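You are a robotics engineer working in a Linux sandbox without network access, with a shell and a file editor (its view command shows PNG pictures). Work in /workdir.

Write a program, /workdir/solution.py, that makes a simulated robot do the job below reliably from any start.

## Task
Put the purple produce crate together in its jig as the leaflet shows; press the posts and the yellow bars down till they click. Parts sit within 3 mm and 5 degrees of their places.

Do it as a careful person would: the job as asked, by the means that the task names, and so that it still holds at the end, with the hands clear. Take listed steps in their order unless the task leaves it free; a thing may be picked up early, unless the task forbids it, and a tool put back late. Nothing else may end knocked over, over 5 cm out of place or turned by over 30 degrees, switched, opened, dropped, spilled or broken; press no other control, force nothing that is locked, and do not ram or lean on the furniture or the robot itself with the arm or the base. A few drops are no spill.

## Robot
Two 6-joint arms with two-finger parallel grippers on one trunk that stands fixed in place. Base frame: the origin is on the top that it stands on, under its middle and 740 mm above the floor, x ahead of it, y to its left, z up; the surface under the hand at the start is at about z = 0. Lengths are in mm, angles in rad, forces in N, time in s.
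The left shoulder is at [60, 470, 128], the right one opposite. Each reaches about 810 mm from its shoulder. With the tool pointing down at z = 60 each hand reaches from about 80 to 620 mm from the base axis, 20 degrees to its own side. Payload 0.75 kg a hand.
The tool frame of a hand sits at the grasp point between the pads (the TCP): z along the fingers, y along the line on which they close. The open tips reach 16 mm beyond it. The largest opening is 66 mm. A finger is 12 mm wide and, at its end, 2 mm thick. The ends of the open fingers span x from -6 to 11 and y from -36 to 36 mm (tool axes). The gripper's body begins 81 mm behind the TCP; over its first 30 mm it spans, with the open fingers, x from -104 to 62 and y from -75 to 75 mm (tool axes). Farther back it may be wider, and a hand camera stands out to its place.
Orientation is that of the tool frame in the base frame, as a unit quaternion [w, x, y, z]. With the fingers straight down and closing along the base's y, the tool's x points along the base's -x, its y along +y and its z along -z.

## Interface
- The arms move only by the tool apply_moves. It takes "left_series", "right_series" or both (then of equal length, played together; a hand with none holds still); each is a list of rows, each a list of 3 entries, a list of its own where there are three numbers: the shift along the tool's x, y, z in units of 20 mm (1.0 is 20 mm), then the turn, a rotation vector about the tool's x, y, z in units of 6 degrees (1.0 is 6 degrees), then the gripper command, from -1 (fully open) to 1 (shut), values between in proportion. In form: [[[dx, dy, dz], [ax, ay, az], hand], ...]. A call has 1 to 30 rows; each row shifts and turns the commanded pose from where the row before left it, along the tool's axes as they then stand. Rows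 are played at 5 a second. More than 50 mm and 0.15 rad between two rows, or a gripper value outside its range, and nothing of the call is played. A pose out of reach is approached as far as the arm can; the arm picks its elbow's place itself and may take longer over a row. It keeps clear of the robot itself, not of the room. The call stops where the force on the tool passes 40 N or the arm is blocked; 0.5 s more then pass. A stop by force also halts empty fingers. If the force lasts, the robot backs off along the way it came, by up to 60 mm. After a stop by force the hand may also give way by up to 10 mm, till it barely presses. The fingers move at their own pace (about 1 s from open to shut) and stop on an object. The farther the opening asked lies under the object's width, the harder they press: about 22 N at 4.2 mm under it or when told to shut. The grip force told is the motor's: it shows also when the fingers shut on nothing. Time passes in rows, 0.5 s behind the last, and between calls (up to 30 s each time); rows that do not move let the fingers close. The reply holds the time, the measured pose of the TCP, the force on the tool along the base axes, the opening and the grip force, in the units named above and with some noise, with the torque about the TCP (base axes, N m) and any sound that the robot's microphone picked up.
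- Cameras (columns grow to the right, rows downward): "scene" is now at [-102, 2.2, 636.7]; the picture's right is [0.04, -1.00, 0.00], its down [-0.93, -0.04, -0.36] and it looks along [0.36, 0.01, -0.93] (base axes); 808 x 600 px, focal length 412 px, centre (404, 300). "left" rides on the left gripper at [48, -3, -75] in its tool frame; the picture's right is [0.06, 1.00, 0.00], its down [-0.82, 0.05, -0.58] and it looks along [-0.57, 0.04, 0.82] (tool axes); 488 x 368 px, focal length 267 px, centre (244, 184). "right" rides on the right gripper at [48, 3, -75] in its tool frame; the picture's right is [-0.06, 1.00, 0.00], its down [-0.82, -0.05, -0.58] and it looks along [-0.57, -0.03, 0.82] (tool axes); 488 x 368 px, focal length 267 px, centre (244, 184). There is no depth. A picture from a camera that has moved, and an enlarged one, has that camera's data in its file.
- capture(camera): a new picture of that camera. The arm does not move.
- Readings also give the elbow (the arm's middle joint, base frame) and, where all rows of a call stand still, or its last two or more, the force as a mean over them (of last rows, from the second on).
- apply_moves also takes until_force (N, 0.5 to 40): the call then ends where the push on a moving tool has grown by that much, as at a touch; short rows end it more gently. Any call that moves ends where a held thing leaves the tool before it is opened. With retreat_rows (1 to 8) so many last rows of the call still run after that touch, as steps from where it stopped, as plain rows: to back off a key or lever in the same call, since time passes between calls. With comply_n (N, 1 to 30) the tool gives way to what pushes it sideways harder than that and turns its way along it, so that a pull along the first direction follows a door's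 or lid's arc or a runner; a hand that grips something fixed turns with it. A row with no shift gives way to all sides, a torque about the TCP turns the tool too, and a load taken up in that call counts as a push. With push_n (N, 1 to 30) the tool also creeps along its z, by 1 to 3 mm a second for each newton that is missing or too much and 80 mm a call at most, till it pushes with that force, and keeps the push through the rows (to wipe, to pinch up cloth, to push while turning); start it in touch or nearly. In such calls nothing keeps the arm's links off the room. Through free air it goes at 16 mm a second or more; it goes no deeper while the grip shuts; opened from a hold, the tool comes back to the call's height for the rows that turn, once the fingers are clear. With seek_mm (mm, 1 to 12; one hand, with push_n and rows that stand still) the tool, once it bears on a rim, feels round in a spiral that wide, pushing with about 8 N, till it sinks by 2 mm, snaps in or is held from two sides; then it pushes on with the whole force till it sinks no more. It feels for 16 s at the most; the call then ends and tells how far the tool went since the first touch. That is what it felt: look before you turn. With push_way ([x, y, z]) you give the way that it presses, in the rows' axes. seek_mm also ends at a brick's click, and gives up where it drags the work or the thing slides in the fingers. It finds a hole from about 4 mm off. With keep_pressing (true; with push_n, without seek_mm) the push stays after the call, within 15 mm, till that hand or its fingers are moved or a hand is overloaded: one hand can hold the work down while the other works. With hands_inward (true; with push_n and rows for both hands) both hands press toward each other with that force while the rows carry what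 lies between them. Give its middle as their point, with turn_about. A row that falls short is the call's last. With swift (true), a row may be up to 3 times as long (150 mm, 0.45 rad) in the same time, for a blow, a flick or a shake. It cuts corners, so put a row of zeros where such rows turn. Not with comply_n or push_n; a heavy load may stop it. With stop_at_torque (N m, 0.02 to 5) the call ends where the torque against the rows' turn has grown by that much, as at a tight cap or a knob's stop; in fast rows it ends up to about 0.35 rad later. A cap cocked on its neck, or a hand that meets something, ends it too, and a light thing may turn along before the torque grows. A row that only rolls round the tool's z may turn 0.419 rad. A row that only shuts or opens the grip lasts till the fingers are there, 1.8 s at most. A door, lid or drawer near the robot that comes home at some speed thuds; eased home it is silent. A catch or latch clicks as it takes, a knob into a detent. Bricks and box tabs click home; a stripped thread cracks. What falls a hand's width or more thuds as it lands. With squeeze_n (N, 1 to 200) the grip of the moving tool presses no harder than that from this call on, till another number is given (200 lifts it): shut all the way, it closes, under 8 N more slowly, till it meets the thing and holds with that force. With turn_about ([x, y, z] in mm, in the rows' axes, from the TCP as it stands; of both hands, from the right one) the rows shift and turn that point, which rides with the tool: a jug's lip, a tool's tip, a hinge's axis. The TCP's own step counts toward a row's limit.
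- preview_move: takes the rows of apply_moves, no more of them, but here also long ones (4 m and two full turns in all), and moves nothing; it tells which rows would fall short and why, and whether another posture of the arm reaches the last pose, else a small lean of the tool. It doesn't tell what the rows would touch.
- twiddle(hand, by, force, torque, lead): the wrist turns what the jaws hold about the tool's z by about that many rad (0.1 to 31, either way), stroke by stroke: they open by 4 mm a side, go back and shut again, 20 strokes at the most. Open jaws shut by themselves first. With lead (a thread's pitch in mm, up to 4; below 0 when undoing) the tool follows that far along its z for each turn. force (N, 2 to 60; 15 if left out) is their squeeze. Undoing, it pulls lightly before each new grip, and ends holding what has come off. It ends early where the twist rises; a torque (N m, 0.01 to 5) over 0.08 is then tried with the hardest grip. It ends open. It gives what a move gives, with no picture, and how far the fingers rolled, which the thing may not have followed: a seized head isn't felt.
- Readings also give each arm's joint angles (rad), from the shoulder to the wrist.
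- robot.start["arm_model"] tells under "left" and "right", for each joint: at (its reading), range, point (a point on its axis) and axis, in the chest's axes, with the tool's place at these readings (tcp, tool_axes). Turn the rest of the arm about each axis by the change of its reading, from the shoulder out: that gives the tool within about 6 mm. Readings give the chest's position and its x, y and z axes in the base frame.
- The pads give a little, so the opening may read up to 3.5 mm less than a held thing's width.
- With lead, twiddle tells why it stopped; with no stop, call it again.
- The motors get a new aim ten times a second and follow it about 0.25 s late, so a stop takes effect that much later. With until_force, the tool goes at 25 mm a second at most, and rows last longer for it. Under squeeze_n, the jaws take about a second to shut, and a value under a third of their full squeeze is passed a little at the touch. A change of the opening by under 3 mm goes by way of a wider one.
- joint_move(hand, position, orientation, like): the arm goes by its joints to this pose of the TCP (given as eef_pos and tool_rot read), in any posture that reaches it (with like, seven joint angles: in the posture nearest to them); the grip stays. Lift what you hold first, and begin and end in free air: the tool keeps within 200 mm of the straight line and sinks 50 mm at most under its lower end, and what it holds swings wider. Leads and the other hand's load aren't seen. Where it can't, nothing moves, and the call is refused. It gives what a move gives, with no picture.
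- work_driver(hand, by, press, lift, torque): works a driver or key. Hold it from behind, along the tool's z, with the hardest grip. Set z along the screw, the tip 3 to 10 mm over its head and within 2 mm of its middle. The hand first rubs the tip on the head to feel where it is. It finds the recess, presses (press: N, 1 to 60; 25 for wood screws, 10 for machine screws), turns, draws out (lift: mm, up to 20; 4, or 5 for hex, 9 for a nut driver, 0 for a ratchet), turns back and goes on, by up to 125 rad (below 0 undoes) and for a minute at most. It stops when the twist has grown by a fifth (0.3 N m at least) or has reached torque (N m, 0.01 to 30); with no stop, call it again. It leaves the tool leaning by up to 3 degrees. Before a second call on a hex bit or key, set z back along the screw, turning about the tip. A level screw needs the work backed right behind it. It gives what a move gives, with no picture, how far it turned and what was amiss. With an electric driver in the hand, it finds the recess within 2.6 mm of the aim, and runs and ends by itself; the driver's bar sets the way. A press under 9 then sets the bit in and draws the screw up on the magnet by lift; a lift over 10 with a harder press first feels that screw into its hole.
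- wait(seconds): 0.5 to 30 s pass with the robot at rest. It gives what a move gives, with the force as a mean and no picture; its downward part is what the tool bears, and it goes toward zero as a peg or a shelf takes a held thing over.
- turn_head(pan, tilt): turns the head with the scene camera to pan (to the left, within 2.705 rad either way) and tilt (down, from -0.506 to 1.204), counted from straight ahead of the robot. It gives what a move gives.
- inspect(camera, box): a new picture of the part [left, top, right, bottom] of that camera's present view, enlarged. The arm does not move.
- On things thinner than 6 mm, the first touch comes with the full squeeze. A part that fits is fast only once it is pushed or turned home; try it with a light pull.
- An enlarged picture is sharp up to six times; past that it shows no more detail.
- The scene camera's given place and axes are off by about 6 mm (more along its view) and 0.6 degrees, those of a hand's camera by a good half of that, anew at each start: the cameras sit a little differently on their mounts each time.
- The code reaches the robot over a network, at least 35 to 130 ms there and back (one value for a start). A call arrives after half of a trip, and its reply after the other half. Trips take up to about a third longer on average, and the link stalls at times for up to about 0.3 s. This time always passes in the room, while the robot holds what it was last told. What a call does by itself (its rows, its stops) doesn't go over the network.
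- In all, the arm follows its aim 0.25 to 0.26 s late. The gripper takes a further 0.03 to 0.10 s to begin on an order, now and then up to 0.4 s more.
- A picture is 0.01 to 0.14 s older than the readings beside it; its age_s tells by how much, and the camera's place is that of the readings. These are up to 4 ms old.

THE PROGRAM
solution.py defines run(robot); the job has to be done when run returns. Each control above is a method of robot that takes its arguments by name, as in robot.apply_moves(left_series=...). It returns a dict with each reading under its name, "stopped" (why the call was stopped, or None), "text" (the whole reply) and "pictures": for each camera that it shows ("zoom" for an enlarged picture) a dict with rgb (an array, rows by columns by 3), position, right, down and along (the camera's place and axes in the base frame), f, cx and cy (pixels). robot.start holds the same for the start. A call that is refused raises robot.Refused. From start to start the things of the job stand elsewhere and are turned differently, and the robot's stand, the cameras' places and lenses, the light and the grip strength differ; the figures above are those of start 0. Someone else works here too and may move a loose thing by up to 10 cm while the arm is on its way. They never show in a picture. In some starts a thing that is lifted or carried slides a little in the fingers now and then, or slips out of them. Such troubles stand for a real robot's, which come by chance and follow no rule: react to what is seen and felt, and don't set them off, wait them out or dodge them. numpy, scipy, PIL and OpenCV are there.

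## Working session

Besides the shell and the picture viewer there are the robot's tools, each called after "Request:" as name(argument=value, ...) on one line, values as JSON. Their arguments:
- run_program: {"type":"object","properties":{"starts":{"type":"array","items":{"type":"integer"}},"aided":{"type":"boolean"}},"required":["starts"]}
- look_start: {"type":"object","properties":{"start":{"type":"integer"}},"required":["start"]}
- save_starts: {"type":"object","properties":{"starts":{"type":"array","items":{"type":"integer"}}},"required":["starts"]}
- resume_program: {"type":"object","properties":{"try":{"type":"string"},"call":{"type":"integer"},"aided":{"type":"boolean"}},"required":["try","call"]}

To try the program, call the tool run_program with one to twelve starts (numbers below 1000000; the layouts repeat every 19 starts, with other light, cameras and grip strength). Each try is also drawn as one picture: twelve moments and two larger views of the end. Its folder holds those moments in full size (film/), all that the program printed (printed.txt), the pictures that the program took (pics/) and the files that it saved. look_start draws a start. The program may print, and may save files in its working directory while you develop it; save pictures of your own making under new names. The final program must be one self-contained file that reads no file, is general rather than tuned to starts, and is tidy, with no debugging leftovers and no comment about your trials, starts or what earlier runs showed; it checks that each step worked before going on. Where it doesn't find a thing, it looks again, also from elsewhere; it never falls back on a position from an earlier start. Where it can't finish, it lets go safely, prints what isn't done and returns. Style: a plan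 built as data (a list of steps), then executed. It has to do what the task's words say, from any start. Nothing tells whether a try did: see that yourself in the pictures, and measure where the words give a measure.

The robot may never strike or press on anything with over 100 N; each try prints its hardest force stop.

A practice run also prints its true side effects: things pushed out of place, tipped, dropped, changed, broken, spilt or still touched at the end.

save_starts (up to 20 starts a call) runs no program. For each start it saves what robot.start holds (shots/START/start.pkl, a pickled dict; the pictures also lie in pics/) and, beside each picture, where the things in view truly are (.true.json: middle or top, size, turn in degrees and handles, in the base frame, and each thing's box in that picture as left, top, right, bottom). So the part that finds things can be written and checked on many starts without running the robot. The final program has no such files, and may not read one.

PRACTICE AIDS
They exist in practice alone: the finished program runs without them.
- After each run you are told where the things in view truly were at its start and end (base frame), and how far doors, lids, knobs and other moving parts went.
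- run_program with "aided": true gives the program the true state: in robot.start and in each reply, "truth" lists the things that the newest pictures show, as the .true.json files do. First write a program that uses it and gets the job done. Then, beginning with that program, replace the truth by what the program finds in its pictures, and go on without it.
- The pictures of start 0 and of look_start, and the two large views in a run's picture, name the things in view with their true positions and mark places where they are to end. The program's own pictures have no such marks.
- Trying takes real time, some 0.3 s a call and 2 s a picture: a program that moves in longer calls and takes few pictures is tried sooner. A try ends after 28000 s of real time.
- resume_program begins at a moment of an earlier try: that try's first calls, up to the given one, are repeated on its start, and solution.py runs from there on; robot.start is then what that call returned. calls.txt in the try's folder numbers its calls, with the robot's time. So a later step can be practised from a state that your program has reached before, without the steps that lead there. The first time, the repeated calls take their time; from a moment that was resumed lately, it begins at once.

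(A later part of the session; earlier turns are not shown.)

View /workdir/tmp/a.png

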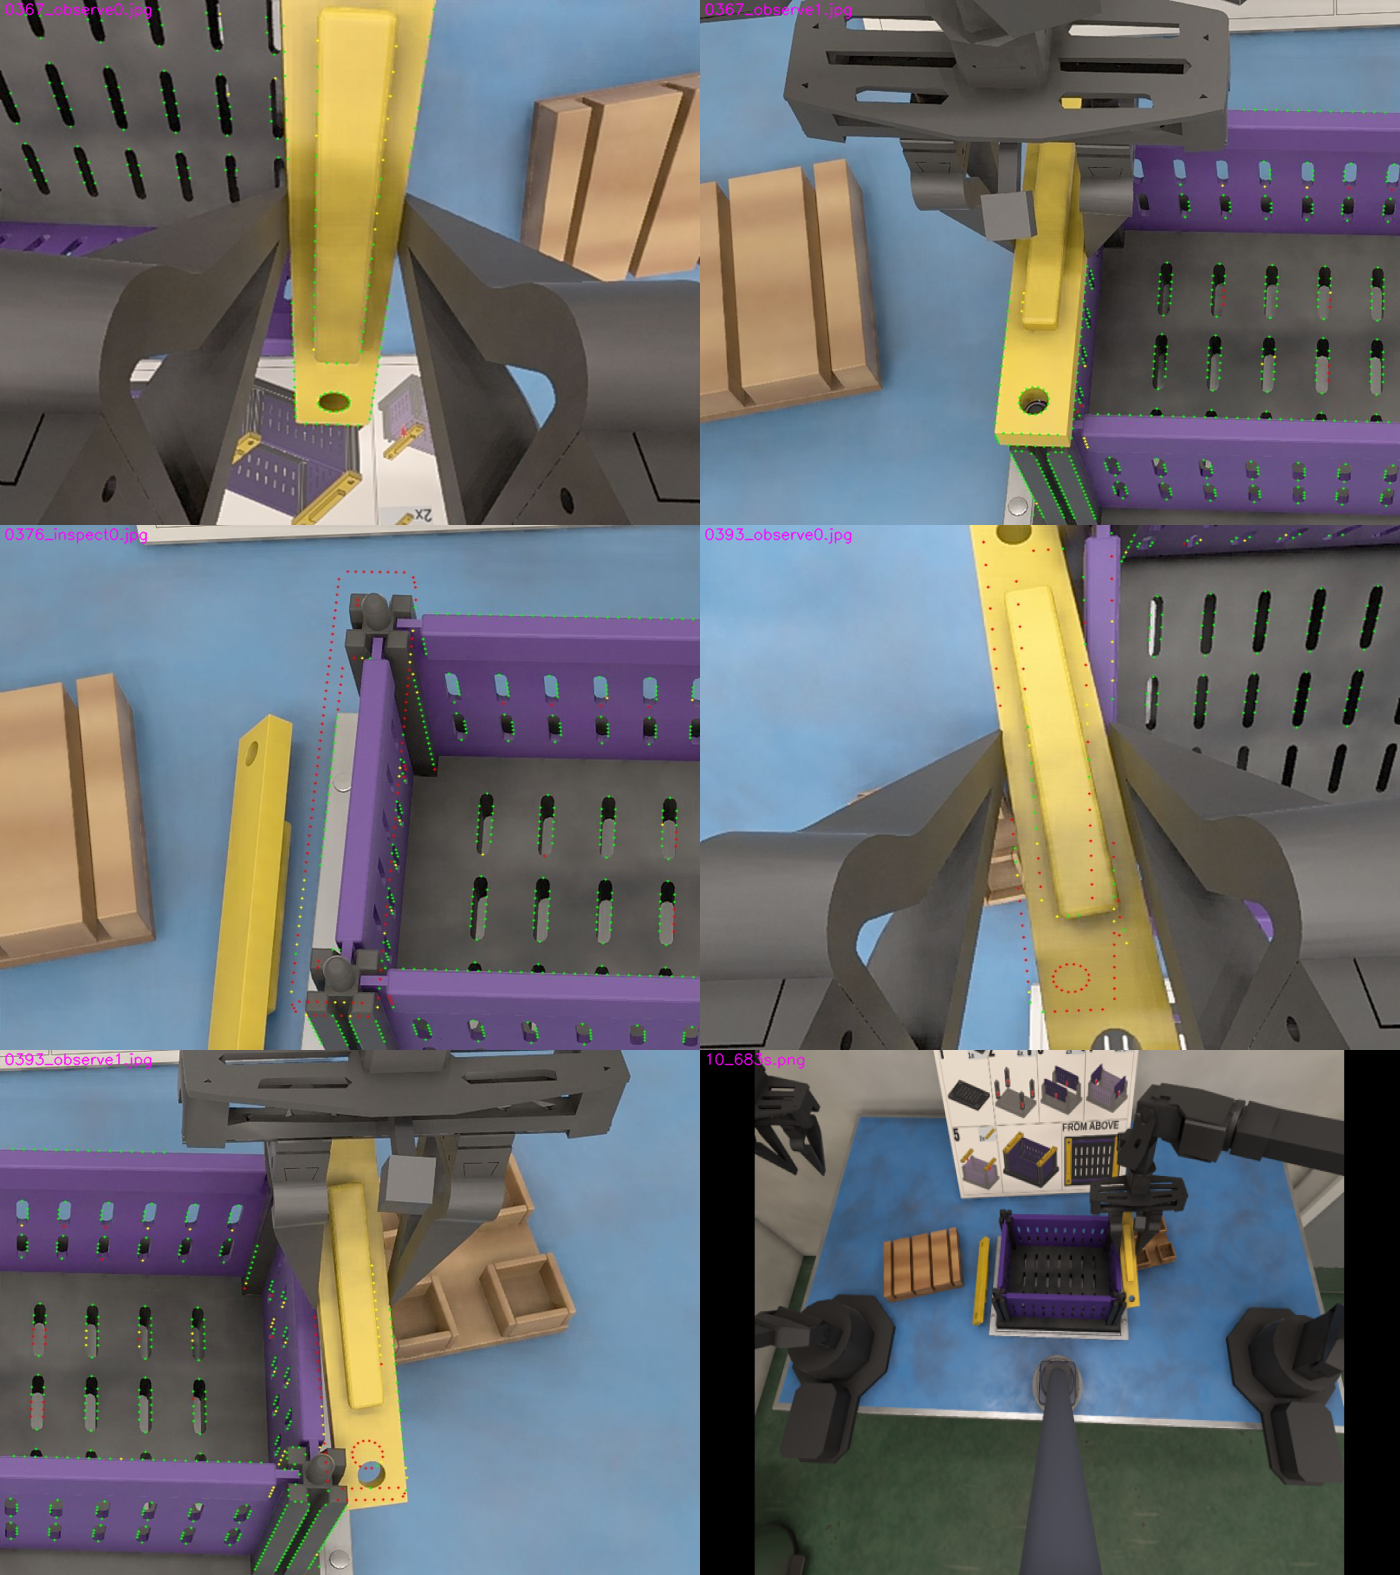

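```bash
cd /workdir; ls; ls src tmp runs; wc -l src/*.py; cat build.sh; cat src/a_geom.py src/b_shapes.py
```

```text
build.sh
lib.py
pics
runs
shots
solution.py
src
start0
tmp
runs:
002_start0
003_start0
004_start0
004_start4
005_start0
006_start0
007_start0
008_start0
009_start0
009_start18
010_start0
011_start0
012_start0

src:
a_geom.py
b_shapes.py
c_fit.py
d_arm.py
dev.py
e_eyes.py
f_skills.py
harness.py

tmp:
a.png
all0.png
all1.png
all2.png
b.png
c.png
cal_004_start0.pkl
cal_004_start4.pkl
cam0.npy
e2.py
e2b.py
e3.py
e4.py
e5.py
e6.py
e7.py
e8.py
o1.txt
o2.txt
shp.py
t1.py
t10.py
t11.py
t2.py
t3.py
t4.py
t5.py
t6.py
t7.py
t8.py
t9.py
tile.py
   73 src/a_geom.py
  162 src/b_shapes.py
  299 src/c_fit.py
  269 src/d_arm.py
   67 src/dev.py
  225 src/e_eyes.py
  336 src/f_skills.py
   70 src/harness.py
 1501 total
#!/bin/bash
cd /workdir; cat src/[a-z]_*.py src/harness.py > lib.py
if [ -n "$1" ]; then cat lib.py "$@" > solution.py; fi
"""Puts the produce crate together: four posts, four walls, two stacking bars.

Lengths are in mm and poses are 4 x 4 matrices.  The arms are soft and their
readings are off by degrees, so every part is measured in the pictures by
fitting its edges, and the hand is steered until the part is over its place.
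"""
import cv2
import numpy as np
from scipy.spatial.transform import Rotation

DEG = np.pi / 180


# ---------------------------------------------------------------- poses

def rot(vector):
    return cv2.Rodrigues(np.asarray(vector, float))[0]


def rotvec(matrix):
    return Rotation.from_matrix(matrix[:3, :3]).as_rotvec()


def pose(position=(0, 0, 0), axes=None):
    out = np.eye(4)
    out[:3, 3] = position
    if axes is not None:
        out[:3, :3] = axes
    return out


def shift(x=0.0, y=0.0, z=0.0):
    return pose((x, y, z))


def turn(x=0.0, y=0.0, z=0.0):
    return pose(axes=rot((x, y, z)))


def inv(a):
    return pose(-a[:3, :3].T @ a[:3, 3], a[:3, :3].T)


def carry(a, points):
    return np.asarray(points, float) @ a[:3, :3].T + a[:3, 3]


def nudge(a, step):
    """The pose after a shift and a turn along its own axes."""
    return a @ pose(step[:3], rot(step[3:]))


def offset(a, b):
    """The shift and turn, along a's axes, that lead from a to b."""
    d = inv(a) @ b
    return np.r_[d[:3, 3], rotvec(d)]


def yaw_of(a):
    return np.arctan2(a[1, 0] - a[0, 1], a[0, 0] + a[1, 1])


def lean_of(a):
    return np.arccos(np.clip(a[2, 2], -1, 1))


def wrap(angle, period=2 * np.pi):
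    return (angle + period / 2) % period - period / 2


np.set_printoptions(precision=2, suppress=True, linewidth=170)  # DEV
def six(a): return np.r_[a[:3, 3], rotvec(a) / DEG]  # DEV


# ---------------------------------------------------------------- shapes of the parts

NONE = (0.0, 0.0, 0.0)
X, Y, Z = np.eye(3)

FLOOR_TOP = 24.0
SOCKET_X, SOCKET_Y, SOCKET_DEPTH = 75.0, 115.0, 14.0
POST_SHOULDER, POST_HEIGHT = 108.0, 122.0
WALL_HEIGHT = 94.0
BAR_THICKNESS = 12.0


def edge(start, end, dark=NONE, facing=NONE, also=NONE, bulge=NONE):
    """A straight edge.  `dark` points to its darker side, if that is known.  It
    counts only for an eye on the side `facing` (and `also`).  A rounded edge is
    given by its axis and by `bulge`, its radius pointing outward."""
    return start, end, dark, facing, also, bulge


def outline(start, end, one, other, radius=0.0):
    """The edge between two faces with these normals, when only one of them is seen."""
    one, other = np.array(one, float), np.array(other, float)
    inset, bulge = radius * (one + other), radius * (one + other) / np.sqrt(2)
    return [edge(start - inset, end - inset, NONE, s * one, -s * other, bulge) for s in (1, -1)]


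def box_outline(low, high, radius=0.0):
    middle, half, edges = (np.array(low) + high) / 2, (np.array(high) - low) / 2, []
    for way, one, other in ((X, Y, Z), (Y, Z, X), (Z, X, Y)):
        for a, b in ((1, 1), (1, -1), (-1, 1), (-1, -1)):
            centre, run = middle + half * (a * one + b * other), way * (half - radius)
            edges += outline(centre - run, centre + run, a * one, b * other, radius)
    return edges


def sides(x, y, half_x, half_y, z):
    """The sides of a level rectangle: from, to and the way inward."""
    corners = np.array([(x + a * half_x, y + b * half_y, z) for a, b in ((1, 1), (-1, 1), (-1, -1), (1, -1))], float)
    return [(corners[i - 1], corners[i], np.cross(Z, np.sign(corners[i] - corners[i - 1]))) for i in range(4)]


class Shape:
    """Edges to look for, and boxes that hide what lies behind them."""

    def __init__(self, edges=(), boxes=(), halo=1.0):
        self.edges = np.array(edges, float).reshape(-1, 6, 3)
        self.boxes = np.array(boxes, float).reshape(-1, 2, 3)
        self.halo = halo

    def corners(self):
        low, high = self.boxes[:, 0].min(0), self.boxes[:, 1].max(0)
        return np.array([(x, y, z) for x in (low[0], high[0]) for y in (low[1], high[1]) for z in (low[2], high[2])])

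    def skin(self, pitch):
        """Points all over the boxes."""
        points = []
        for low, high in self.boxes:
            grid = np.stack(np.meshgrid(*[np.linspace(a, b, int((b - a) / pitch) + 2) for a, b in zip(low, high)]), -1).reshape(-1, 3)
            points.append(grid[np.any((grid == low) | (grid == high), 1)])
        return np.vstack(points)

    def distance(self, points):
        """How near the nearest of the points comes; below zero if it is inside."""
        beyond = np.maximum(self.boxes[:, 0] - points[:, None], points[:, None] - self.boxes[:, 1])
        return (np.linalg.norm(np.maximum(beyond, 0), axis=2) + np.minimum(beyond.max(2), 0)).min()

    def edge_points(self, eye, pitch):
        """Points along the edges, with each edge's direction and darker side."""
        edges = self.edges[np.all(np.einsum("nkj,nj->nk", self.edges[:, 3:5], eye - self.edges[:, 0]) >= 0, 1)]
        run = edges[:, 1] - edges[:, 0]
        length = np.linalg.norm(run, axis=1)
        out = np.cross(run, eye - edges[:, 0])
        out *= (np.sign(np.sum(out * edges[:, 5], 1)) * np.linalg.norm(edges[:, 5], axis=1)
                / (np.linalg.norm(out, axis=1) + 1e-9))[:, None]
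        counts = np.maximum(np.round(length / pitch).astype(int), 1)
        index = np.repeat(np.arange(len(counts)), counts)
        share = (np.arange(len(index)) - np.repeat(np.cumsum(counts) - counts, counts) + 1) / (counts[index] + 1)
        return (edges[:, 0] + out)[index] + run[index] * share[:, None], (run / length[:, None])[index], edges[index, 2]


def floor_shape():
    """Origin in the middle of the top face, the long side along y."""
    edges = [edge(a, b, inward, inward) for a, b, inward in sides(0, 0, 95, 135, 0)]
    for x in (SOCKET_X, -SOCKET_X):
        for y in (SOCKET_Y, -SOCKET_Y):
            edges += [edge(a, b, inward) for a, b, inward in sides(x, y, 12.5, 12.5, 0)]
    for x in (-40, 0, 40):
        for y in np.linspace(-80, 80, 7):
            for a, b, inward in sides(x, y, 12, 3, 0)[1::2] + sides(x, y, 14.8, 1, 0)[::2]:
                edges += [edge(a, b, inward, inward), edge(a, b, NONE, -inward)]
    return Shape(edges, [((-95, -135, -20), (95, 135, 0))])


def post_shape():
    """Origin under the foot.  Four ribs leave a groove in each face; a pin stands on top."""
    top, flare, groove, mouth = POST_SHOULDER, 103.0, 2.4, 4.4
    edges, boxes = [], [((-12, -12, 0), (12, 12, 14)), ((-6, -6, 0), (6, 6, top)), ((-4.5, -4.5, top), (4.5, 4.5, 121))]
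    for quarter in range(4):
        axes = np.round(rot((0, 0, quarter * np.pi / 2)))
        face = [edge((12, 12, 15), (12, 12, top)), edge((12, -2, 14), (12, 2, 14), Z, X)]
        face += outline(np.array((12, -10.5, 0)), np.array((12, 10.5, 0)), X, -Z, 1.0)
        face += outline(np.array((12, 12, 1.5)), np.array((12, 12, 13)), X, Y, 1.0)
        for s in (1, -1):
            face += [edge((12, s * groove, 15), (12, s * groove, flare), -s * Y, X),
                     edge((12, s * groove, flare), (12, s * mouth, top), -s * Y, X),
                     edge((12, s * mouth, top), (12, s * 12, top)), edge((12, s * mouth, top), (6, s * mouth, top), NONE, Z)]
        edges += list(np.array(face, float) @ axes.T)
        for box in (((groove, groove, 0), (12, 12, flare)), ((mouth, mouth, flare), (12, 12, top))):
            boxes.append(np.sort(np.array(box) @ axes.T, 0))
    return Shape(edges, boxes)


def wall_shape(half, columns):
    """Origin under the middle of the lower edge, the length along x.  A rail runs along the top."""
    plate, rail = ((-half, -2, 0), (half, 2, WALL_HEIGHT)), ((10 - half, -5, 76), (half - 10, 5, WALL_HEIGHT))
    edges = [e for e in box_outline(*plate) if min(e[0][2], e[1][2]) < WALL_HEIGHT or abs(e[1][0] - e[0][0]) < 1]
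    edges += [e for e in box_outline(*rail, 1.0) if e[0][2] > 90 or abs(e[1][2] - e[0][2]) > 1]
    for s in (1, -1):
        for end in (1, -1):
            edges += outline(np.array((end * (half - 9), 2 * s, WALL_HEIGHT)), np.array((end * half, 2 * s, WALL_HEIGHT)), Z, s * Y)
        for x in np.linspace(17 - half, half - 17, columns):
            for z in (24.0, 53.0):
                for way, run, far in ((X, 7.5 * Z, 2.75), (-X, 7.5 * Z, 2.75), (Z, 0.7 * X, 10.35), (-Z, 0.7 * X, 10.35)):
                    centre = np.array((x, 2 * s, z)) + way * far
                    edges += [edge(centre - run, centre + run, NONE, s * Y - 0.25 * way, way),
                              edge(centre - run, centre + run, NONE, s * Y + 0.25 * way, -way - 0.4 * s * Y)]
    return Shape(edges, [plate, rail])


def bar_shape():
    """Origin under the middle, the length along x, a hole near each end and a rib on top."""
    plate, rib = ((-89, -14, 0), (89, 14, BAR_THICKNESS)), ((-45, -7, BAR_THICKNESS), (45, 7, 20))
    edges = box_outline(*plate) + [edge(a, b, NONE, -inward - 0.25 * Z, Z) for a, b, inward in sides(0, 0, 89, 14, BAR_THICKNESS)]
    edges += [e for e in box_outline(*rib, 1.0) if min(e[0][2], e[1][2]) > 18]
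    for x in (SOCKET_X, -SOCKET_X):
        rim = [(x + 5.95 * np.cos(a), 5.95 * np.sin(a), BAR_THICKNESS) for a in np.arange(17) * np.pi / 8]
        edges += [edge(a, b, NONE, Z) for a, b in zip(rim, rim[1:])]
    return Shape(edges, [plate, rib])


def hand_shape(opening):
    """The fingers' outlines and what of the hand hides things, in the tool's frame.
    That frame has the middle of the fingertips at z = 16."""
    half, edges = opening / 2, []
    boxes = [((-106, -30, -150), (0, 30, -81)), ((-32, -78, -125), (28, 78, -81)), ((-40, -40, -250), (40, 40, -125)),
             ((53, -16, -100), (66, 16, -68)), ((25, -16, -125), (66, 16, -84))]
    for s in (1, -1):
        edges += [edge((4.85, s * half, 16), (-4.85, s * half, 16), s * Y),
                  edge((-4.85, s * half, 16), (-18.5, s * (half + 3.85), -20), s * Y),
                  edge((4.85, s * (half + 2.46), 16), (11.33, s * (half + 12.33), -12), -s * Y)]
        for low, high, wide, thick in ((6, 16, 7, 6), (-6, 6, 10, 10), (-20, -6, 14, 15), (-40, -20, 19, 22), (-81, -40, 26, 32)):
            boxes.append(np.sort([(-wide, s * half, low), (wide, s * (half + thick), high)], 0))
    return Shape(edges, boxes, halo=1.5)


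FLOOR = floor_shape()
SHAPES = {"post": post_shape(), "long wall": wall_shape(108.5, 10), "short wall": wall_shape(68.5, 6), "bar": bar_shape()}
BLOCK = Shape(boxes=[((-50, -50, 0), (50, 50, 20))])
STAND = Shape(boxes=[((-60, -86, 0), (60, 86, 30))])
FOREARM = Shape(boxes=[((-45, -45, -50), (45, 45, 340))])
```

```bash
cd /workdir; cat src/c_fit.py src/d_arm.py
```

```text
# ---------------------------------------------------------------- pictures

class View:
    """A picture with its lens; `told` is the camera's pose as the robot reads it."""

    def __init__(self, picture):
        self.rgb = np.asarray(picture["rgb"])
        self.f = float(picture["f"])
        self.centre = np.array([picture["cx"], picture["cy"]], float) - 0.5
        axes = np.column_stack([picture["right"], picture["down"], picture["along"]])
        self.told = pose(picture["position"], Rotation.from_matrix(axes).as_matrix())
        self.size = np.array(self.rgb.shape[1::-1])
        self.tone = cv2.GaussianBlur(np.sqrt(self.rgb.astype(np.float32) + 8) * 16, (0, 0), 0.7)

    def pixels(self, points):
        """Pixels of points that are given in the camera's frame."""
        return points[..., :2] / np.maximum(points[..., 2:], 1.0) * self.f + self.centre

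    def rays(self, pixels):
        flat = (np.asarray(pixels, float) - self.centre) / self.f
        return np.concatenate([flat, np.ones_like(flat[..., :1])], -1)

    def on_level(self, camera, pixels, z):
        """Where the rays of these pixels meet the level z."""
        way = self.rays(pixels) @ camera[:3, :3].T
        return camera[:3, 3] + way * ((z - camera[2, 3]) / way[..., 2:])

    def inside(self, pixels, margin=0):
        return np.all((pixels >= margin) & (pixels <= self.size - 1 - margin), -1)


def sample(image, pixels):
    flat = pixels.reshape(len(pixels), -1, 2).astype(np.float32)
    values = cv2.remap(image, flat, None, cv2.INTER_LINEAR, borderMode=cv2.BORDER_REPLICATE)
    return values.reshape(pixels.shape[:-1] + image.shape[2:])


def blocked(eye, points, boxes, grow=0.0):
    """Which points lie behind one of the boxes (rows of low and high corner)."""
    way = points - eye
    way = np.where(np.abs(way) < 1e-9, 1e-9, way)[:, None]
    a = (boxes[:, 0] - grow - eye) / way
    b = (boxes[:, 1] + grow - eye) / way
    enter, leave = np.minimum(a, b).max(2), np.maximum(a, b).min(2)
    return np.any((enter < leave) & (enter < 1) & (leave > 0), 1)


class Sight:
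    """One shape in one picture.  `camera` and `body` name poses; `cover` lists
    (shape, pose name) of what may stand in front of it."""

    def __init__(self, view, camera, shape, body, cover=(), weight=1.0, solid=True):
        self.view, self.camera, self.shape, self.body = view, camera, shape, body
        self.cover, self.weight, self.solid = cover, weight, solid

    def choose(self, poses):
        """Picks the points of the shape's edges that the camera can see."""
        seen = inv(poses[self.camera]) @ poses[self.body]
        eye = inv(seen)[:3, 3]
        scale = self.view.f / max(np.linalg.norm(eye), 60.0)
        points, ways, darks = self.shape.edge_points(eye, np.clip(11 / scale, 1.5, 8.0))
        local = carry(seen, points)
        keep = self.view.inside(self.view.pixels(local), 5) & (local[:, 2] > 15)
        keep &= np.linalg.norm(np.cross(ways, points - eye), axis=1) > 0.2 * np.linalg.norm(points - eye, axis=1)
        if self.solid:
            keep &= ~blocked(eye, points, self.shape.boxes, -0.45)
        for shape, name in self.cover:
            into = inv(poses[name]) @ poses[self.body]
            keep &= ~blocked(carry(into, eye), carry(into, points), shape.boxes, shape.halo)
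        self.points, self.ways, self.darks = points[keep], ways[keep], darks[keep]

    def project(self, poses):
        seen = inv(poses[self.camera]) @ poses[self.body]
        local = carry(seen, self.points)
        at = self.view.pixels(local)
        along = self.view.pixels(carry(seen, self.points + 0.1 * self.ways)) - at
        along /= np.linalg.norm(along, axis=1, keepdims=True) + 1e-12
        return seen, local, at, along, along[:, ::-1] * [1, -1]

    def search(self, poses, reach):
        """Finds the steps in tone across each edge point, within `reach` pixels."""
        self.choose(poses)
        if not len(self.points):
            return
        seen, _, at, along, across = self.project(poses)
        darker = np.sum((self.view.pixels(carry(seen, self.points + 0.1 * self.darks)) - at) * across, 1)
        steps = np.arange(-int(reach) - 3, int(reach) + 4)
        grid = (at[:, None, None] + across[:, None, None] * steps[:, None, None]
                + along[:, None, None] * np.array([-3.0, -1.5, 0, 1.5, 3.0])[:, None])
        profile = sample(self.view.tone, grid).mean(2)
        slope = (profile[:, 2:] - profile[:, :-2]) / 2
        grey = slope @ np.array([0.3, 0.5, 0.2], np.float32)
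        strength = np.sqrt(grey ** 2 + 0.5 * ((slope - grey[..., None]) ** 2).mean(2))
        strength *= darker[:, None] * grey <= 0
        left, mid, right = strength[:, :-2], strength[:, 1:-1], strength[:, 2:]
        near = cv2.dilate(strength.astype(np.float32), np.ones((1, 7), np.uint8))[:, 1:-1]
        peak = (mid > left) & (mid >= right) & (mid > 0.45 * near)
        where = steps[2:-2] + 0.5 * (left - right) / np.minimum(left - 2 * mid + right, -1e-6) * peak
        self.trust = peak * np.clip((mid - 0.7) / 3.0, 0, 1)
        self.found = where + np.sum(at * across, 1)[:, None]
        self.across = across

    def misses(self, poses, width):
        """How far each point lies from its edge in pixels, and what that is worth."""
        seen, local, at, _, _ = self.project(poses)
        gaps = self.found - np.sum(at * self.across, 1)[:, None]
        worth = self.trust / (1 + (gaps / width) ** 2) ** 2
        best = worth.argmax(1)
        index = np.arange(len(best))
        return seen, local, gaps[index, best], worth[index, best]

    def equations(self, poses, width):
        seen, local, gap, worth = self.misses(poses, width)
        depth = local[:, 2:]
        pull = np.column_stack([self.across, -np.sum(self.across * local[:, :2], 1) / depth[:, 0]]) * self.view.f / depth
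        own = pull @ seen[:3, :3]
        slopes = {self.camera: -np.hstack([pull, np.cross(local, pull)]),
                  self.body: np.hstack([own, np.cross(self.points, own)])}
        return slopes, gap, worth * self.weight / (2 * max(width, 1.0)) ** 2

    def match(self, poses, width=1.5):
        """The share of the visible edges that the picture bears out."""
        self.search(poses, 4)
        return float(self.misses(poses, width)[3].mean()) if len(self.points) else 0.0


def spread(mm, degrees):
    """Inverse variances of a pose that is known to within so much."""
    sigma = np.r_[np.broadcast_to(mm, 3), np.broadcast_to(degrees, 3) * DEG]
    return np.diag(1 / sigma ** 2)


RIGID = spread(0.01, 0.001)


def adjoint(a):
    axes, p = a[:3, :3], a[:3, 3]
    cross = np.array([[0, -p[2], p[1]], [p[2], 0, -p[0]], [-p[1], p[0], 0]])
    return np.block([[axes, cross @ axes], [np.zeros((3, 3)), axes]])


def fit(poses, free, sights, ties=(), reaches=(12, 6, 3)):
    """Moves the free poses until the shapes' edges lie on those of the pictures.

    A tie (a, b, expected, weights) says that pose b, seen from pose a (None for
    the base), is about `expected`.  Returns the poses and their covariance."""
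    poses = dict(poses)
    slot = {name: slice(6 * i, 6 * i + 6) for i, name in enumerate(free)}
    count = 6 * len(free)
    for reach in reaches:
        for sight in sights:
            sight.search(poses, reach)
        for width in (0.7, 0.5, 0.35, 0.3):
            normal, pull = np.eye(count) * 1e-6, np.zeros(count)
            for sight in sights:
                if len(sight.points):
                    slopes, gap, worth = sight.equations(poses, max(width * reach, 0.8))
                    rows = np.zeros((len(gap), count))
                    for name in slopes.keys() & slot.keys():
                        rows[:, slot[name]] = slopes[name]
                    normal += rows.T @ (rows * worth[:, None])
                    pull += rows.T @ (gap * worth)
            for a, b, expected, weights in ties:
                now = poses[b] if a is None else inv(poses[a]) @ poses[b]
                rows = np.zeros((6, count))
                if b in slot:
                    rows[:, slot[b]] = np.eye(6)
                if a in slot:
                    rows[:, slot[a]] = -adjoint(inv(now))
                normal += rows.T @ weights @ rows
                pull += rows.T @ weights @ offset(now, expected)
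            step = np.linalg.solve(normal, pull)
            for name in free:
                poses[name] = nudge(poses[name], step[slot[name]])
    return poses, np.linalg.inv(normal)


def edge_maps(view, blur):
    """For each of eight directions, how near each pixel is to an edge across it."""
    dx, dy = (cv2.Sobel(view.tone, cv2.CV_32F, a, 1 - a, scale=0.125) for a in (1, 0))
    maps = []
    for angle in np.arange(8) * np.pi / 8:
        c, s = np.float32(np.cos(angle)), np.float32(np.sin(angle))
        across, along = np.abs(dx * c + dy * s).max(2), np.abs(dy * c - dx * s).max(2)
        edge = np.clip((across - 1.5 * along - 0.7) / 4, 0, 1)
        wide = cv2.dilate(edge, np.ones((int(blur) | 1,) * 2, np.uint8))
        maps.append(cv2.GaussianBlur(wide, (0, 0), blur / 2) - 0.6 * cv2.GaussianBlur(wide, (0, 0), 3 * blur))
    return np.array(maps)


def hunt(sights, poses, name, trials, blur=3.0, keep=4):
    """The best few of many trial values of one pose, judged by the edges."""
    trials = np.array(trials)
    scores = np.zeros(len(trials))
    for sight in sights:
        sight.choose(poses)
        if not len(sight.points):
            continue
        maps = edge_maps(sight.view, blur)
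        thin = slice(None, None, 1 + len(sight.points) // 250)
        points, ways = sight.points[thin], sight.ways[thin]
        if name == sight.camera:
            seen = np.linalg.inv(trials) @ poses[sight.body]
        else:
            seen = inv(poses[sight.camera]) @ trials
        for part in np.array_split(np.arange(len(trials)), 1 + len(trials) // 1000):
            axes = seen[part, :3, :3].transpose(0, 2, 1)
            local = points @ axes + seen[part, None, :3, 3]
            at = sight.view.pixels(local)
            along = sight.view.pixels(local + 0.1 * ways @ axes) - at
            bins = np.round(np.arctan2(along[..., 0], -along[..., 1]) * 8 / np.pi).astype(int) % 8
            x, y = np.clip(np.round(at), 0, sight.view.size - 1).astype(int).transpose(2, 0, 1)
            scores[part] += (maps[bins, y, x] * sight.view.inside(at)).sum(1) * thin.step
    best = []
    for index in np.argsort(-scores)[:300]:
        if all(np.linalg.norm(offset(b, trials[index]) * [1, 1, 1, 200, 200, 200]) > 7 for b in best):
            best.append(trials[index])
            if len(best) == keep:
                break
    return best


def around(centre, *spans):
    """Poses on a grid about a pose; each span is (axis 0 to 5, half width, step)."""
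    grids = np.meshgrid(*[np.arange(-round(w / s), round(w / s) + 1) * s for _, w, s in spans])
    steps = np.zeros((grids[0].size, 6))
    for (axis, _, _), grid in zip(spans, grids):
        steps[:, axis] = grid.ravel()
    moves = np.tile(np.eye(4), (len(steps), 1, 1))
    moves[:, :3, :3] = Rotation.from_rotvec(steps[:, 3:]).as_matrix()
    moves[:, :3, 3] = steps[:, :3]
    return centre @ moves


def colour_mask(view, colour):
    hue, saturation, value = cv2.split(cv2.cvtColor(cv2.GaussianBlur(view.rgb, (0, 0), 1.0), cv2.COLOR_RGB2HSV))
    return {"purple": (hue > 122) & (hue < 150) & (saturation > 70) & (value > 20),
            "yellow": (hue > 18) & (hue < 34) & (saturation > 130) & (value > 70),
            "wood": (hue > 6) & (hue < 20) & (saturation > 85) & (value > 40),
            "black": (saturation < 110) & (value < 85)}[colour].astype(np.uint8)


def blobs(view, camera, colour, z, least, gap=5):
    """The patches of a colour, as points on the level z; the largest first.
    Those within `gap` pixels of each other count as one."""
    mask = cv2.morphologyEx(colour_mask(view, colour), cv2.MORPH_OPEN, np.ones((2, 2), np.uint8))
    count, labels = cv2.connectedComponents(cv2.dilate(mask, np.ones((gap, gap), np.uint8)))
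    labels *= mask
    found = []
    for label in range(1, count):
        points = view.on_level(camera, np.argwhere(labels == label)[:, ::-1], z)
        area = np.sum((np.linalg.norm(points - camera[:3, 3], axis=1) / view.f) ** 2)
        if area > least and np.abs(points[:, :2].mean(0) - (200, 0)).max() < 600:
            found.append((area, points))
    return [points for _, points in sorted(found, key=lambda item: -item[0])]


def coloured(view, camera, trials, points, colour):
    """For each trial pose, the share of these points of the thing that show the colour."""
    mask = cv2.GaussianBlur(colour_mask(view, colour).astype(np.float32), (0, 0), 1.5)
    seen = (inv(camera) @ trials).astype(np.float32)
    shares = []
    for part in np.array_split(seen, 1 + len(seen) // 4000):
        at = view.pixels(np.float32(points) @ part[:, :3, :3].transpose(0, 2, 1) + part[:, None, :3, 3])
        shares.append((sample(mask, at) * view.inside(at)).mean(1))
    return np.concatenate(shares)


def matches(sights, poses):
    """For each thing, the share of its visible edges that the pictures bear out."""
    sums = {}
    for sight in sights:
        share = sight.match(poses)
        sums[sight.body] = sums.get(sight.body, 0) + np.array([share, 1.0]) * len(sight.points)
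    return {name: good / max(count, 10) for name, (good, count) in sums.items()}


def joined(sights, poses, name):
    """One shape, in the frame of the pose `name`, of all the edge points that these sights see."""
    edges = []
    for sight in sights:
        sight.choose(poses)
        into = inv(poses[name]) @ poses[sight.body]
        edges += [edge(*carry(into, (p - 0.2 * w, p + 0.2 * w))) for p, w in zip(sight.points, sight.ways)]
    return Shape(edges)


def distinct(trials, landmarks, count):
    """The first few trials whose landmarks, in any order, differ by some millimetres."""
    kept = []
    for trial in trials:
        marks = landmarks(trial)
        if all(np.linalg.norm(marks[:, None] - old, axis=2).min(1).max() > 8 for _, old in kept):
            kept.append((trial, marks))
            if len(kept) == count:
                break
    return [trial for trial, _ in kept]


# ---------------------------------------------------------------- the arms

DOWN = pose(axes=np.diag([-1.0, 1.0, -1.0]))
JOINTS = [0, 1, 3, 4, 5, 6]


class Chain:
    """The joints of one arm, as the robot describes them."""

    def __init__(self, model, chest):
        self.at = np.array(model["at"])[JOINTS]
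        self.limits = np.array(model["range"])[JOINTS]
        self.points = carry(chest, np.array(model["point"])[JOINTS])
        axes = np.array(model["axis"])[JOINTS] @ chest[:3, :3].T
        self.axes = axes / np.linalg.norm(axes, axis=1, keepdims=True)
        self.tool = chest @ pose(model["tcp"], Rotation.from_matrix(np.array(model["tool_axes"]).T).as_matrix())

    def forward(self, angles):
        """The tool's pose, and each joint's point and axis."""
        moved, points, axes = np.eye(4), [], []
        for point, axis, change in zip(self.points, self.axes, angles - self.at):
            points.append(moved[:3, :3] @ point + moved[:3, 3])
            axes.append(moved[:3, :3] @ axis)
            spin = rot(axis * change)
            moved = moved @ pose(point - spin @ point, spin)
        return moved @ self.tool, np.array(points), np.array(axes)

    def jacobian(self, angles):
        """The tool's pose, and its shift and turn (own axes) for each joint."""
        tool, points, axes = self.forward(angles)
        return tool, np.vstack([(np.cross(axes, tool[:3, 3] - points) @ tool[:3, :3]).T, (axes @ tool[:3, :3]).T])

    def solve(self, goal, angles):
        """Joint angles for a pose of the tool, near the given ones, or None."""
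        angles = np.array(angles, float)
        for _ in range(40):
            tool, jacobian = self.jacobian(angles)
            miss = offset(tool, goal)
            if np.linalg.norm(miss * [1, 1, 1, 200, 200, 200]) < 0.01:
                return angles
            step = np.linalg.lstsq(jacobian, miss, rcond=None)[0]
            angles += step * min(1.0, 0.4 / np.abs(step).max())
        return None


class Trouble(Exception):
    """A step that did not work out."""


class Arm:
    """One arm.  Poses are true poses of the tool, as far as the pictures have
    shown them; `command` alone is in the robot's own terms."""

    SLACK = np.array([0.012, 0.026, 0.028, 0.006, 0.016, 0.016])  # spans the joints' friction, rad

    def __init__(self, robot, side, both):
        self.robot, self.side, self.sign, self.both = robot, side, 1 if side == "left" else -1, both
        start = robot.start
        self.chain = Chain(start["arm_model"][side], pose(start["chest position"], np.array(start["chest axes"]).T))
        self.heard = ""
        self.note(start)
        self.command, self.adrift, self.grip = self.read, True, -1.0
        self.mount = inv(self.read @ shift(x=2.7)) @ View(start["pictures"][side]).told
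        self.load, self.hold = None, np.eye(4)  # the part in the fingers and its pose there
        # Errors of the joints' zeros, of the tool's place on the wrist and of the shoulder's place.
        self.errors = np.eye(18)[6] * 2.7
        self.doubt = np.diag(np.r_[np.array([1.5, 1.5, 1.5, 3, 3, 3]) * DEG, 2, 2, 3, [0.4 * DEG] * 3,
                                   5, 5, 1, 0.1 * DEG, 0.1 * DEG, 0.6 * DEG] ** 2)
        self.local = np.eye(4)
        # How far each joint's command must lie beyond its aim, coming from above and from below.
        self.lag = np.array([[-3, -20, -12, -1, -5, -5], [3, -4, -1, 1, 5, 5]]) / 1000

    # -- what the readings and the pictures say

    def note(self, reply):
        w, x, y, z = reply[self.side + "_tool_rot"]
        self.read = pose(reply[self.side + "_eef_pos"], Rotation.from_quat([x, y, z, w]).as_matrix())
        joints = np.array(reply[self.side + "_joint angles"])[JOINTS]
        solved = self.chain.solve(self.read, joints)
        self.angles = joints if solved is None or np.abs(solved - joints).max() > 0.05 else solved
        self.opening = reply[self.side + "_opening"]
        self.force = np.array(reply[self.side + "_wrist_force"])
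        self.reply = reply

    def model(self, angles, errors):
        return nudge(nudge(np.eye(4), errors[12:]) @ self.chain.forward(angles + errors[:6])[0], errors[6:12])

    def pose_at(self, angles):
        return self.model(angles, self.errors) @ self.local

    @property
    def tool(self):
        return self.pose_at(self.angles)

    def forearm(self):
        points = self.chain.forward(self.angles)[1]
        along = (points[4] - points[2]) / np.linalg.norm(points[4] - points[2])
        across = np.cross(Z, along) / np.linalg.norm(np.cross(Z, along))
        return pose(points[2], np.column_stack([across, np.cross(along, across), along]))

    def slopes(self):
        here = self.model(self.angles, self.errors)
        return np.column_stack([offset(here, self.model(self.angles, self.errors + 1e-5 * e)) / 1e-5 for e in np.eye(18)])

    def uncertainty(self):
        slopes = self.slopes()
        return slopes @ self.doubt @ slopes.T + np.linalg.inv(spread(1.5, 0.5))

    def learn(self, tool, covariance):
        """Takes in where a picture shows the tool to be now."""
        slopes = self.slopes()
        gain = self.doubt @ slopes.T @ np.linalg.inv(self.uncertainty() + covariance)
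        self.errors = self.errors + gain @ offset(self.model(self.angles, self.errors), tool)
        self.doubt = self.doubt - gain @ slopes @ self.doubt
        self.local = inv(self.model(self.angles, self.errors)) @ tool

    def angles_for(self, goal, near=None):
        """Motor angles that put the tool at the goal, or None."""
        bare = inv(nudge(np.eye(4), self.errors[12:])) @ goal @ inv(self.local) @ inv(nudge(np.eye(4), self.errors[6:12]))
        angles = self.chain.solve(bare, self.guess(bare) if near is None else near + self.errors[:6])
        if angles is None:
            return None
        angles = angles - self.errors[:6]
        if near is None:
            angles[5] = wrap(angles[5])
        low, high = self.chain.limits.T
        return angles if np.all((angles > low + 0.08) & (angles < high - 0.08)) else None

    def guess(self, goal):
        """A rough posture with the elbow up and the forearm not turned over."""
        wrist = carry(goal, (0, 0, -200)) - self.chain.points[1]
        angles = np.array([np.arctan2(wrist[1], wrist[0]) * np.sign(self.chain.axes[0, 2]), 0.0, 1.7, 0.0, 1.45, 0.0])
        angles[5] = offset(self.chain.forward(angles)[0], goal)[5] * np.sign(self.chain.axes[5] @ self.chain.tool[:3, 2])
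        return angles

    def strain(self, goal):
        """How awkward a pose is for the arm: near 0 if it is easy, infinite if out of reach."""
        angles = self.angles_for(goal)
        if angles is None or angles[4] < 0.2:
            return np.inf
        points = self.chain.forward(angles)[1]
        reach = np.linalg.norm(points[4] - points[1])
        excess = [(reach - 530) / 35, (230 - reach) / 30, (0.7 - angles[4]) / 0.25, (angles[4] - 1.9) / 0.15,
                  (abs(angles[5]) - 2.4) / 0.3, abs(angles[5]) / 8, abs(angles[3]) / 1.2]
        return float(np.sum(np.maximum(excess, 0) ** 2))

    # -- moving

    def take_reply(self, reply):
        """Any stop makes the robot take both hands' measured poses as the commanded ones."""
        self.heard += str(reply.get("heard") or "") + " "
        if reply.get("heard") or reply.get("stopped"): note('   said', said(reply))  # DEV
        for arm in self.both.values():
            arm.note(reply)
            if reply["stopped"]:
                arm.command, arm.adrift = arm.read, True
        return reply["stopped"]

    def play(self, commands, **options):
        """Sends commanded poses, a row each.  Returns why it stopped, or None."""
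        for first in range(0, len(commands), 30):
            rows = []
            for command in commands[first:first + 30]:
                step = offset(self.command, command)
                rows.append([(step[:3] / 20).tolist(), (step[3:] / (6 * DEG)).tolist(), float(self.grip)])
                self.command = command
            stopped = self.take_reply(self.robot.apply_moves(**{self.side + "_series": rows}, **options))
            if stopped:
                return stopped
        return None

    def anchor(self):
        """Rows are relative; this tells the robot outright what the commanded pose is."""
        if self.adrift or np.abs(self.commanded() - self.angles).max() > 0.05:
            self.command, self.adrift = self.read, False
            self.take_reply(self.robot.joint_move(hand=self.side, position=self.reply[self.side + "_eef_pos"],
                                                  orientation=self.reply[self.side + "_tool_rot"],
                                                  like=self.reply[self.side + "_joint angles"]))

    def commanded(self):
        angles = self.chain.solve(self.command, self.angles)
        return self.angles if angles is None else angles

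    def line(self, start, end, pace):
        """Commands between two postures; the tool goes straight and turns as the joints do."""
        a, b = self.chain.forward(start)[0], self.chain.forward(end)[0]
        count = int(max(np.linalg.norm(b[:3, 3] - a[:3, 3]) / pace, np.abs(end - start).max() / 0.1)) + 1
        while True:
            commands = [a]
            for share in np.arange(1, count + 1) / count:
                turned = self.chain.forward(start + share * (end - start))[0]
                commands.append(pose(a[:3, 3] + share * (b[:3, 3] - a[:3, 3]), turned[:3, :3]))
            if max(np.linalg.norm(offset(p, q)[3:]) for p, q in zip(commands, commands[1:])) < 0.14:
                return commands[1:]
            count += 1 + count // 4

    def go(self, *goals, pace=30.0):
        """Through free air to these poses, one after the other."""
        commands, angles = [], self.commanded()
        for goal in goals:
            end = self.angles_for(goal)
            if end is None:
                raise Trouble(f"the {self.side} arm cannot reach {np.round(goal[:3, 3])}")
            commands += self.line(angles, end, pace)
            angles = end
        stopped = self.play(commands)
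        if stopped:
            raise Trouble(stopped)

    def travel(self, goal):
        """Across to a pose, turning about the upright so that a load stays level."""
        self.anchor()
        start, end = self.tool, self.angles_for(goal)
        way = []
        if end is not None:
            swing = (end - self.angles)[[0, 5]] @ np.sign(self.chain.axes[[0, 5], 2])
            yaw = swing + wrap(yaw_of(goal @ inv(start)) - swing)
            rest = rotvec(inv(turn(z=yaw) @ start) @ goal)
            for share in (0.25, 0.5, 0.75):
                axes = (turn(z=yaw * share) @ start @ turn(*rest * share))[:3, :3]
                way.append(pose(start[:3, 3] + share * (goal[:3, 3] - start[:3, 3]), axes))
        self.go(*[p for p in way if self.strain(p) < 10], goal)

    def glide(self, goal, pace=4.0, free=True, **options):
        """Straight to a pose nearby, first taking up the friction of the joints that reverse."""
        start, end = self.angles, self.angles_for(goal, self.angles)
        if end is None:
            raise Trouble(f"the {self.side} arm cannot reach {np.round(goal[:3, 3])}")
        moving, rising, joints = np.abs(end - start) > 0.004, (end > start).astype(int), np.arange(6)
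        lag = np.where(moving, self.lag[rising, joints], self.commanded() - start)
        first = self.chain.forward(start + lag)[0]
        stopped = self.play([first] + self.line(start + lag, end + lag, pace), **options)
        miss = offset(goal, self.tool)
        note('   glide', miss[:3], miss[3:] / DEG, rising * 1 + moving - 1 - (~moving) * rising + (~moving) * 9, 1000 * (end + lag - self.angles), self.force)
        if free and not stopped: laglog(self, np.where(moving, 2 * rising - 1, 0), end + lag)  # DEV
        if free and not stopped:
            self.lag[rising, joints] += 0.5 * moving * (end - self.angles)
        return stopped

    def settle(self, goal, within=0.5, rounds=5, point=(0, 0, 0)):
        """Brings the tool closely to a pose nearby.  Every joint comes in from
        the side from which it would go on downward, so that friction acts alike each time."""
        target = self.angles_for(goal, self.angles)
        lower = self.angles_for(shift(z=-10) @ goal, self.angles)
        if target is None or lower is None:
            raise Trouble(f"the {self.side} arm cannot reach {np.round(goal[:3, 3])}")
        rising = (lower >= target - 0.002).astype(int)
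        lead, joints = (2 * rising - 1) * self.SLACK, np.arange(6)
        for count in range(rounds):
            aim = target + self.lag[rising, joints]
            back = self.line(self.commanded(), aim - 1.2 * lead, 15.0)
            stopped = self.play(back + [self.chain.forward(aim - share * lead)[0] for share in (1.2, 0.6, 0.25, 0.08, 0, 0)])
            if stopped:
                raise Trouble(stopped)
            laglog(self, 2 * rising - 1, aim)  # DEV
            self.lag[rising, joints] += (0.7, 0.5, 0.4)[min(count, 2)] * (target - self.angles)
            miss = offset(goal @ shift(*point), self.tool @ shift(*point))
            note('   settle', miss[:3], miss[3:] / DEG, rising, 1000 * (aim - self.angles))
            if np.linalg.norm(miss[:3] * (1, 1, 0.4)) < within and np.linalg.norm(miss[3:]) < within * DEG:
                break

    def fingers(self, opening, **options):
        self.grip = 1 - opening / 33
        self.play([self.command], **options)

    def park(self):
        self.travel(shift(250, 430 * self.sign, 260) @ DOWN)
```

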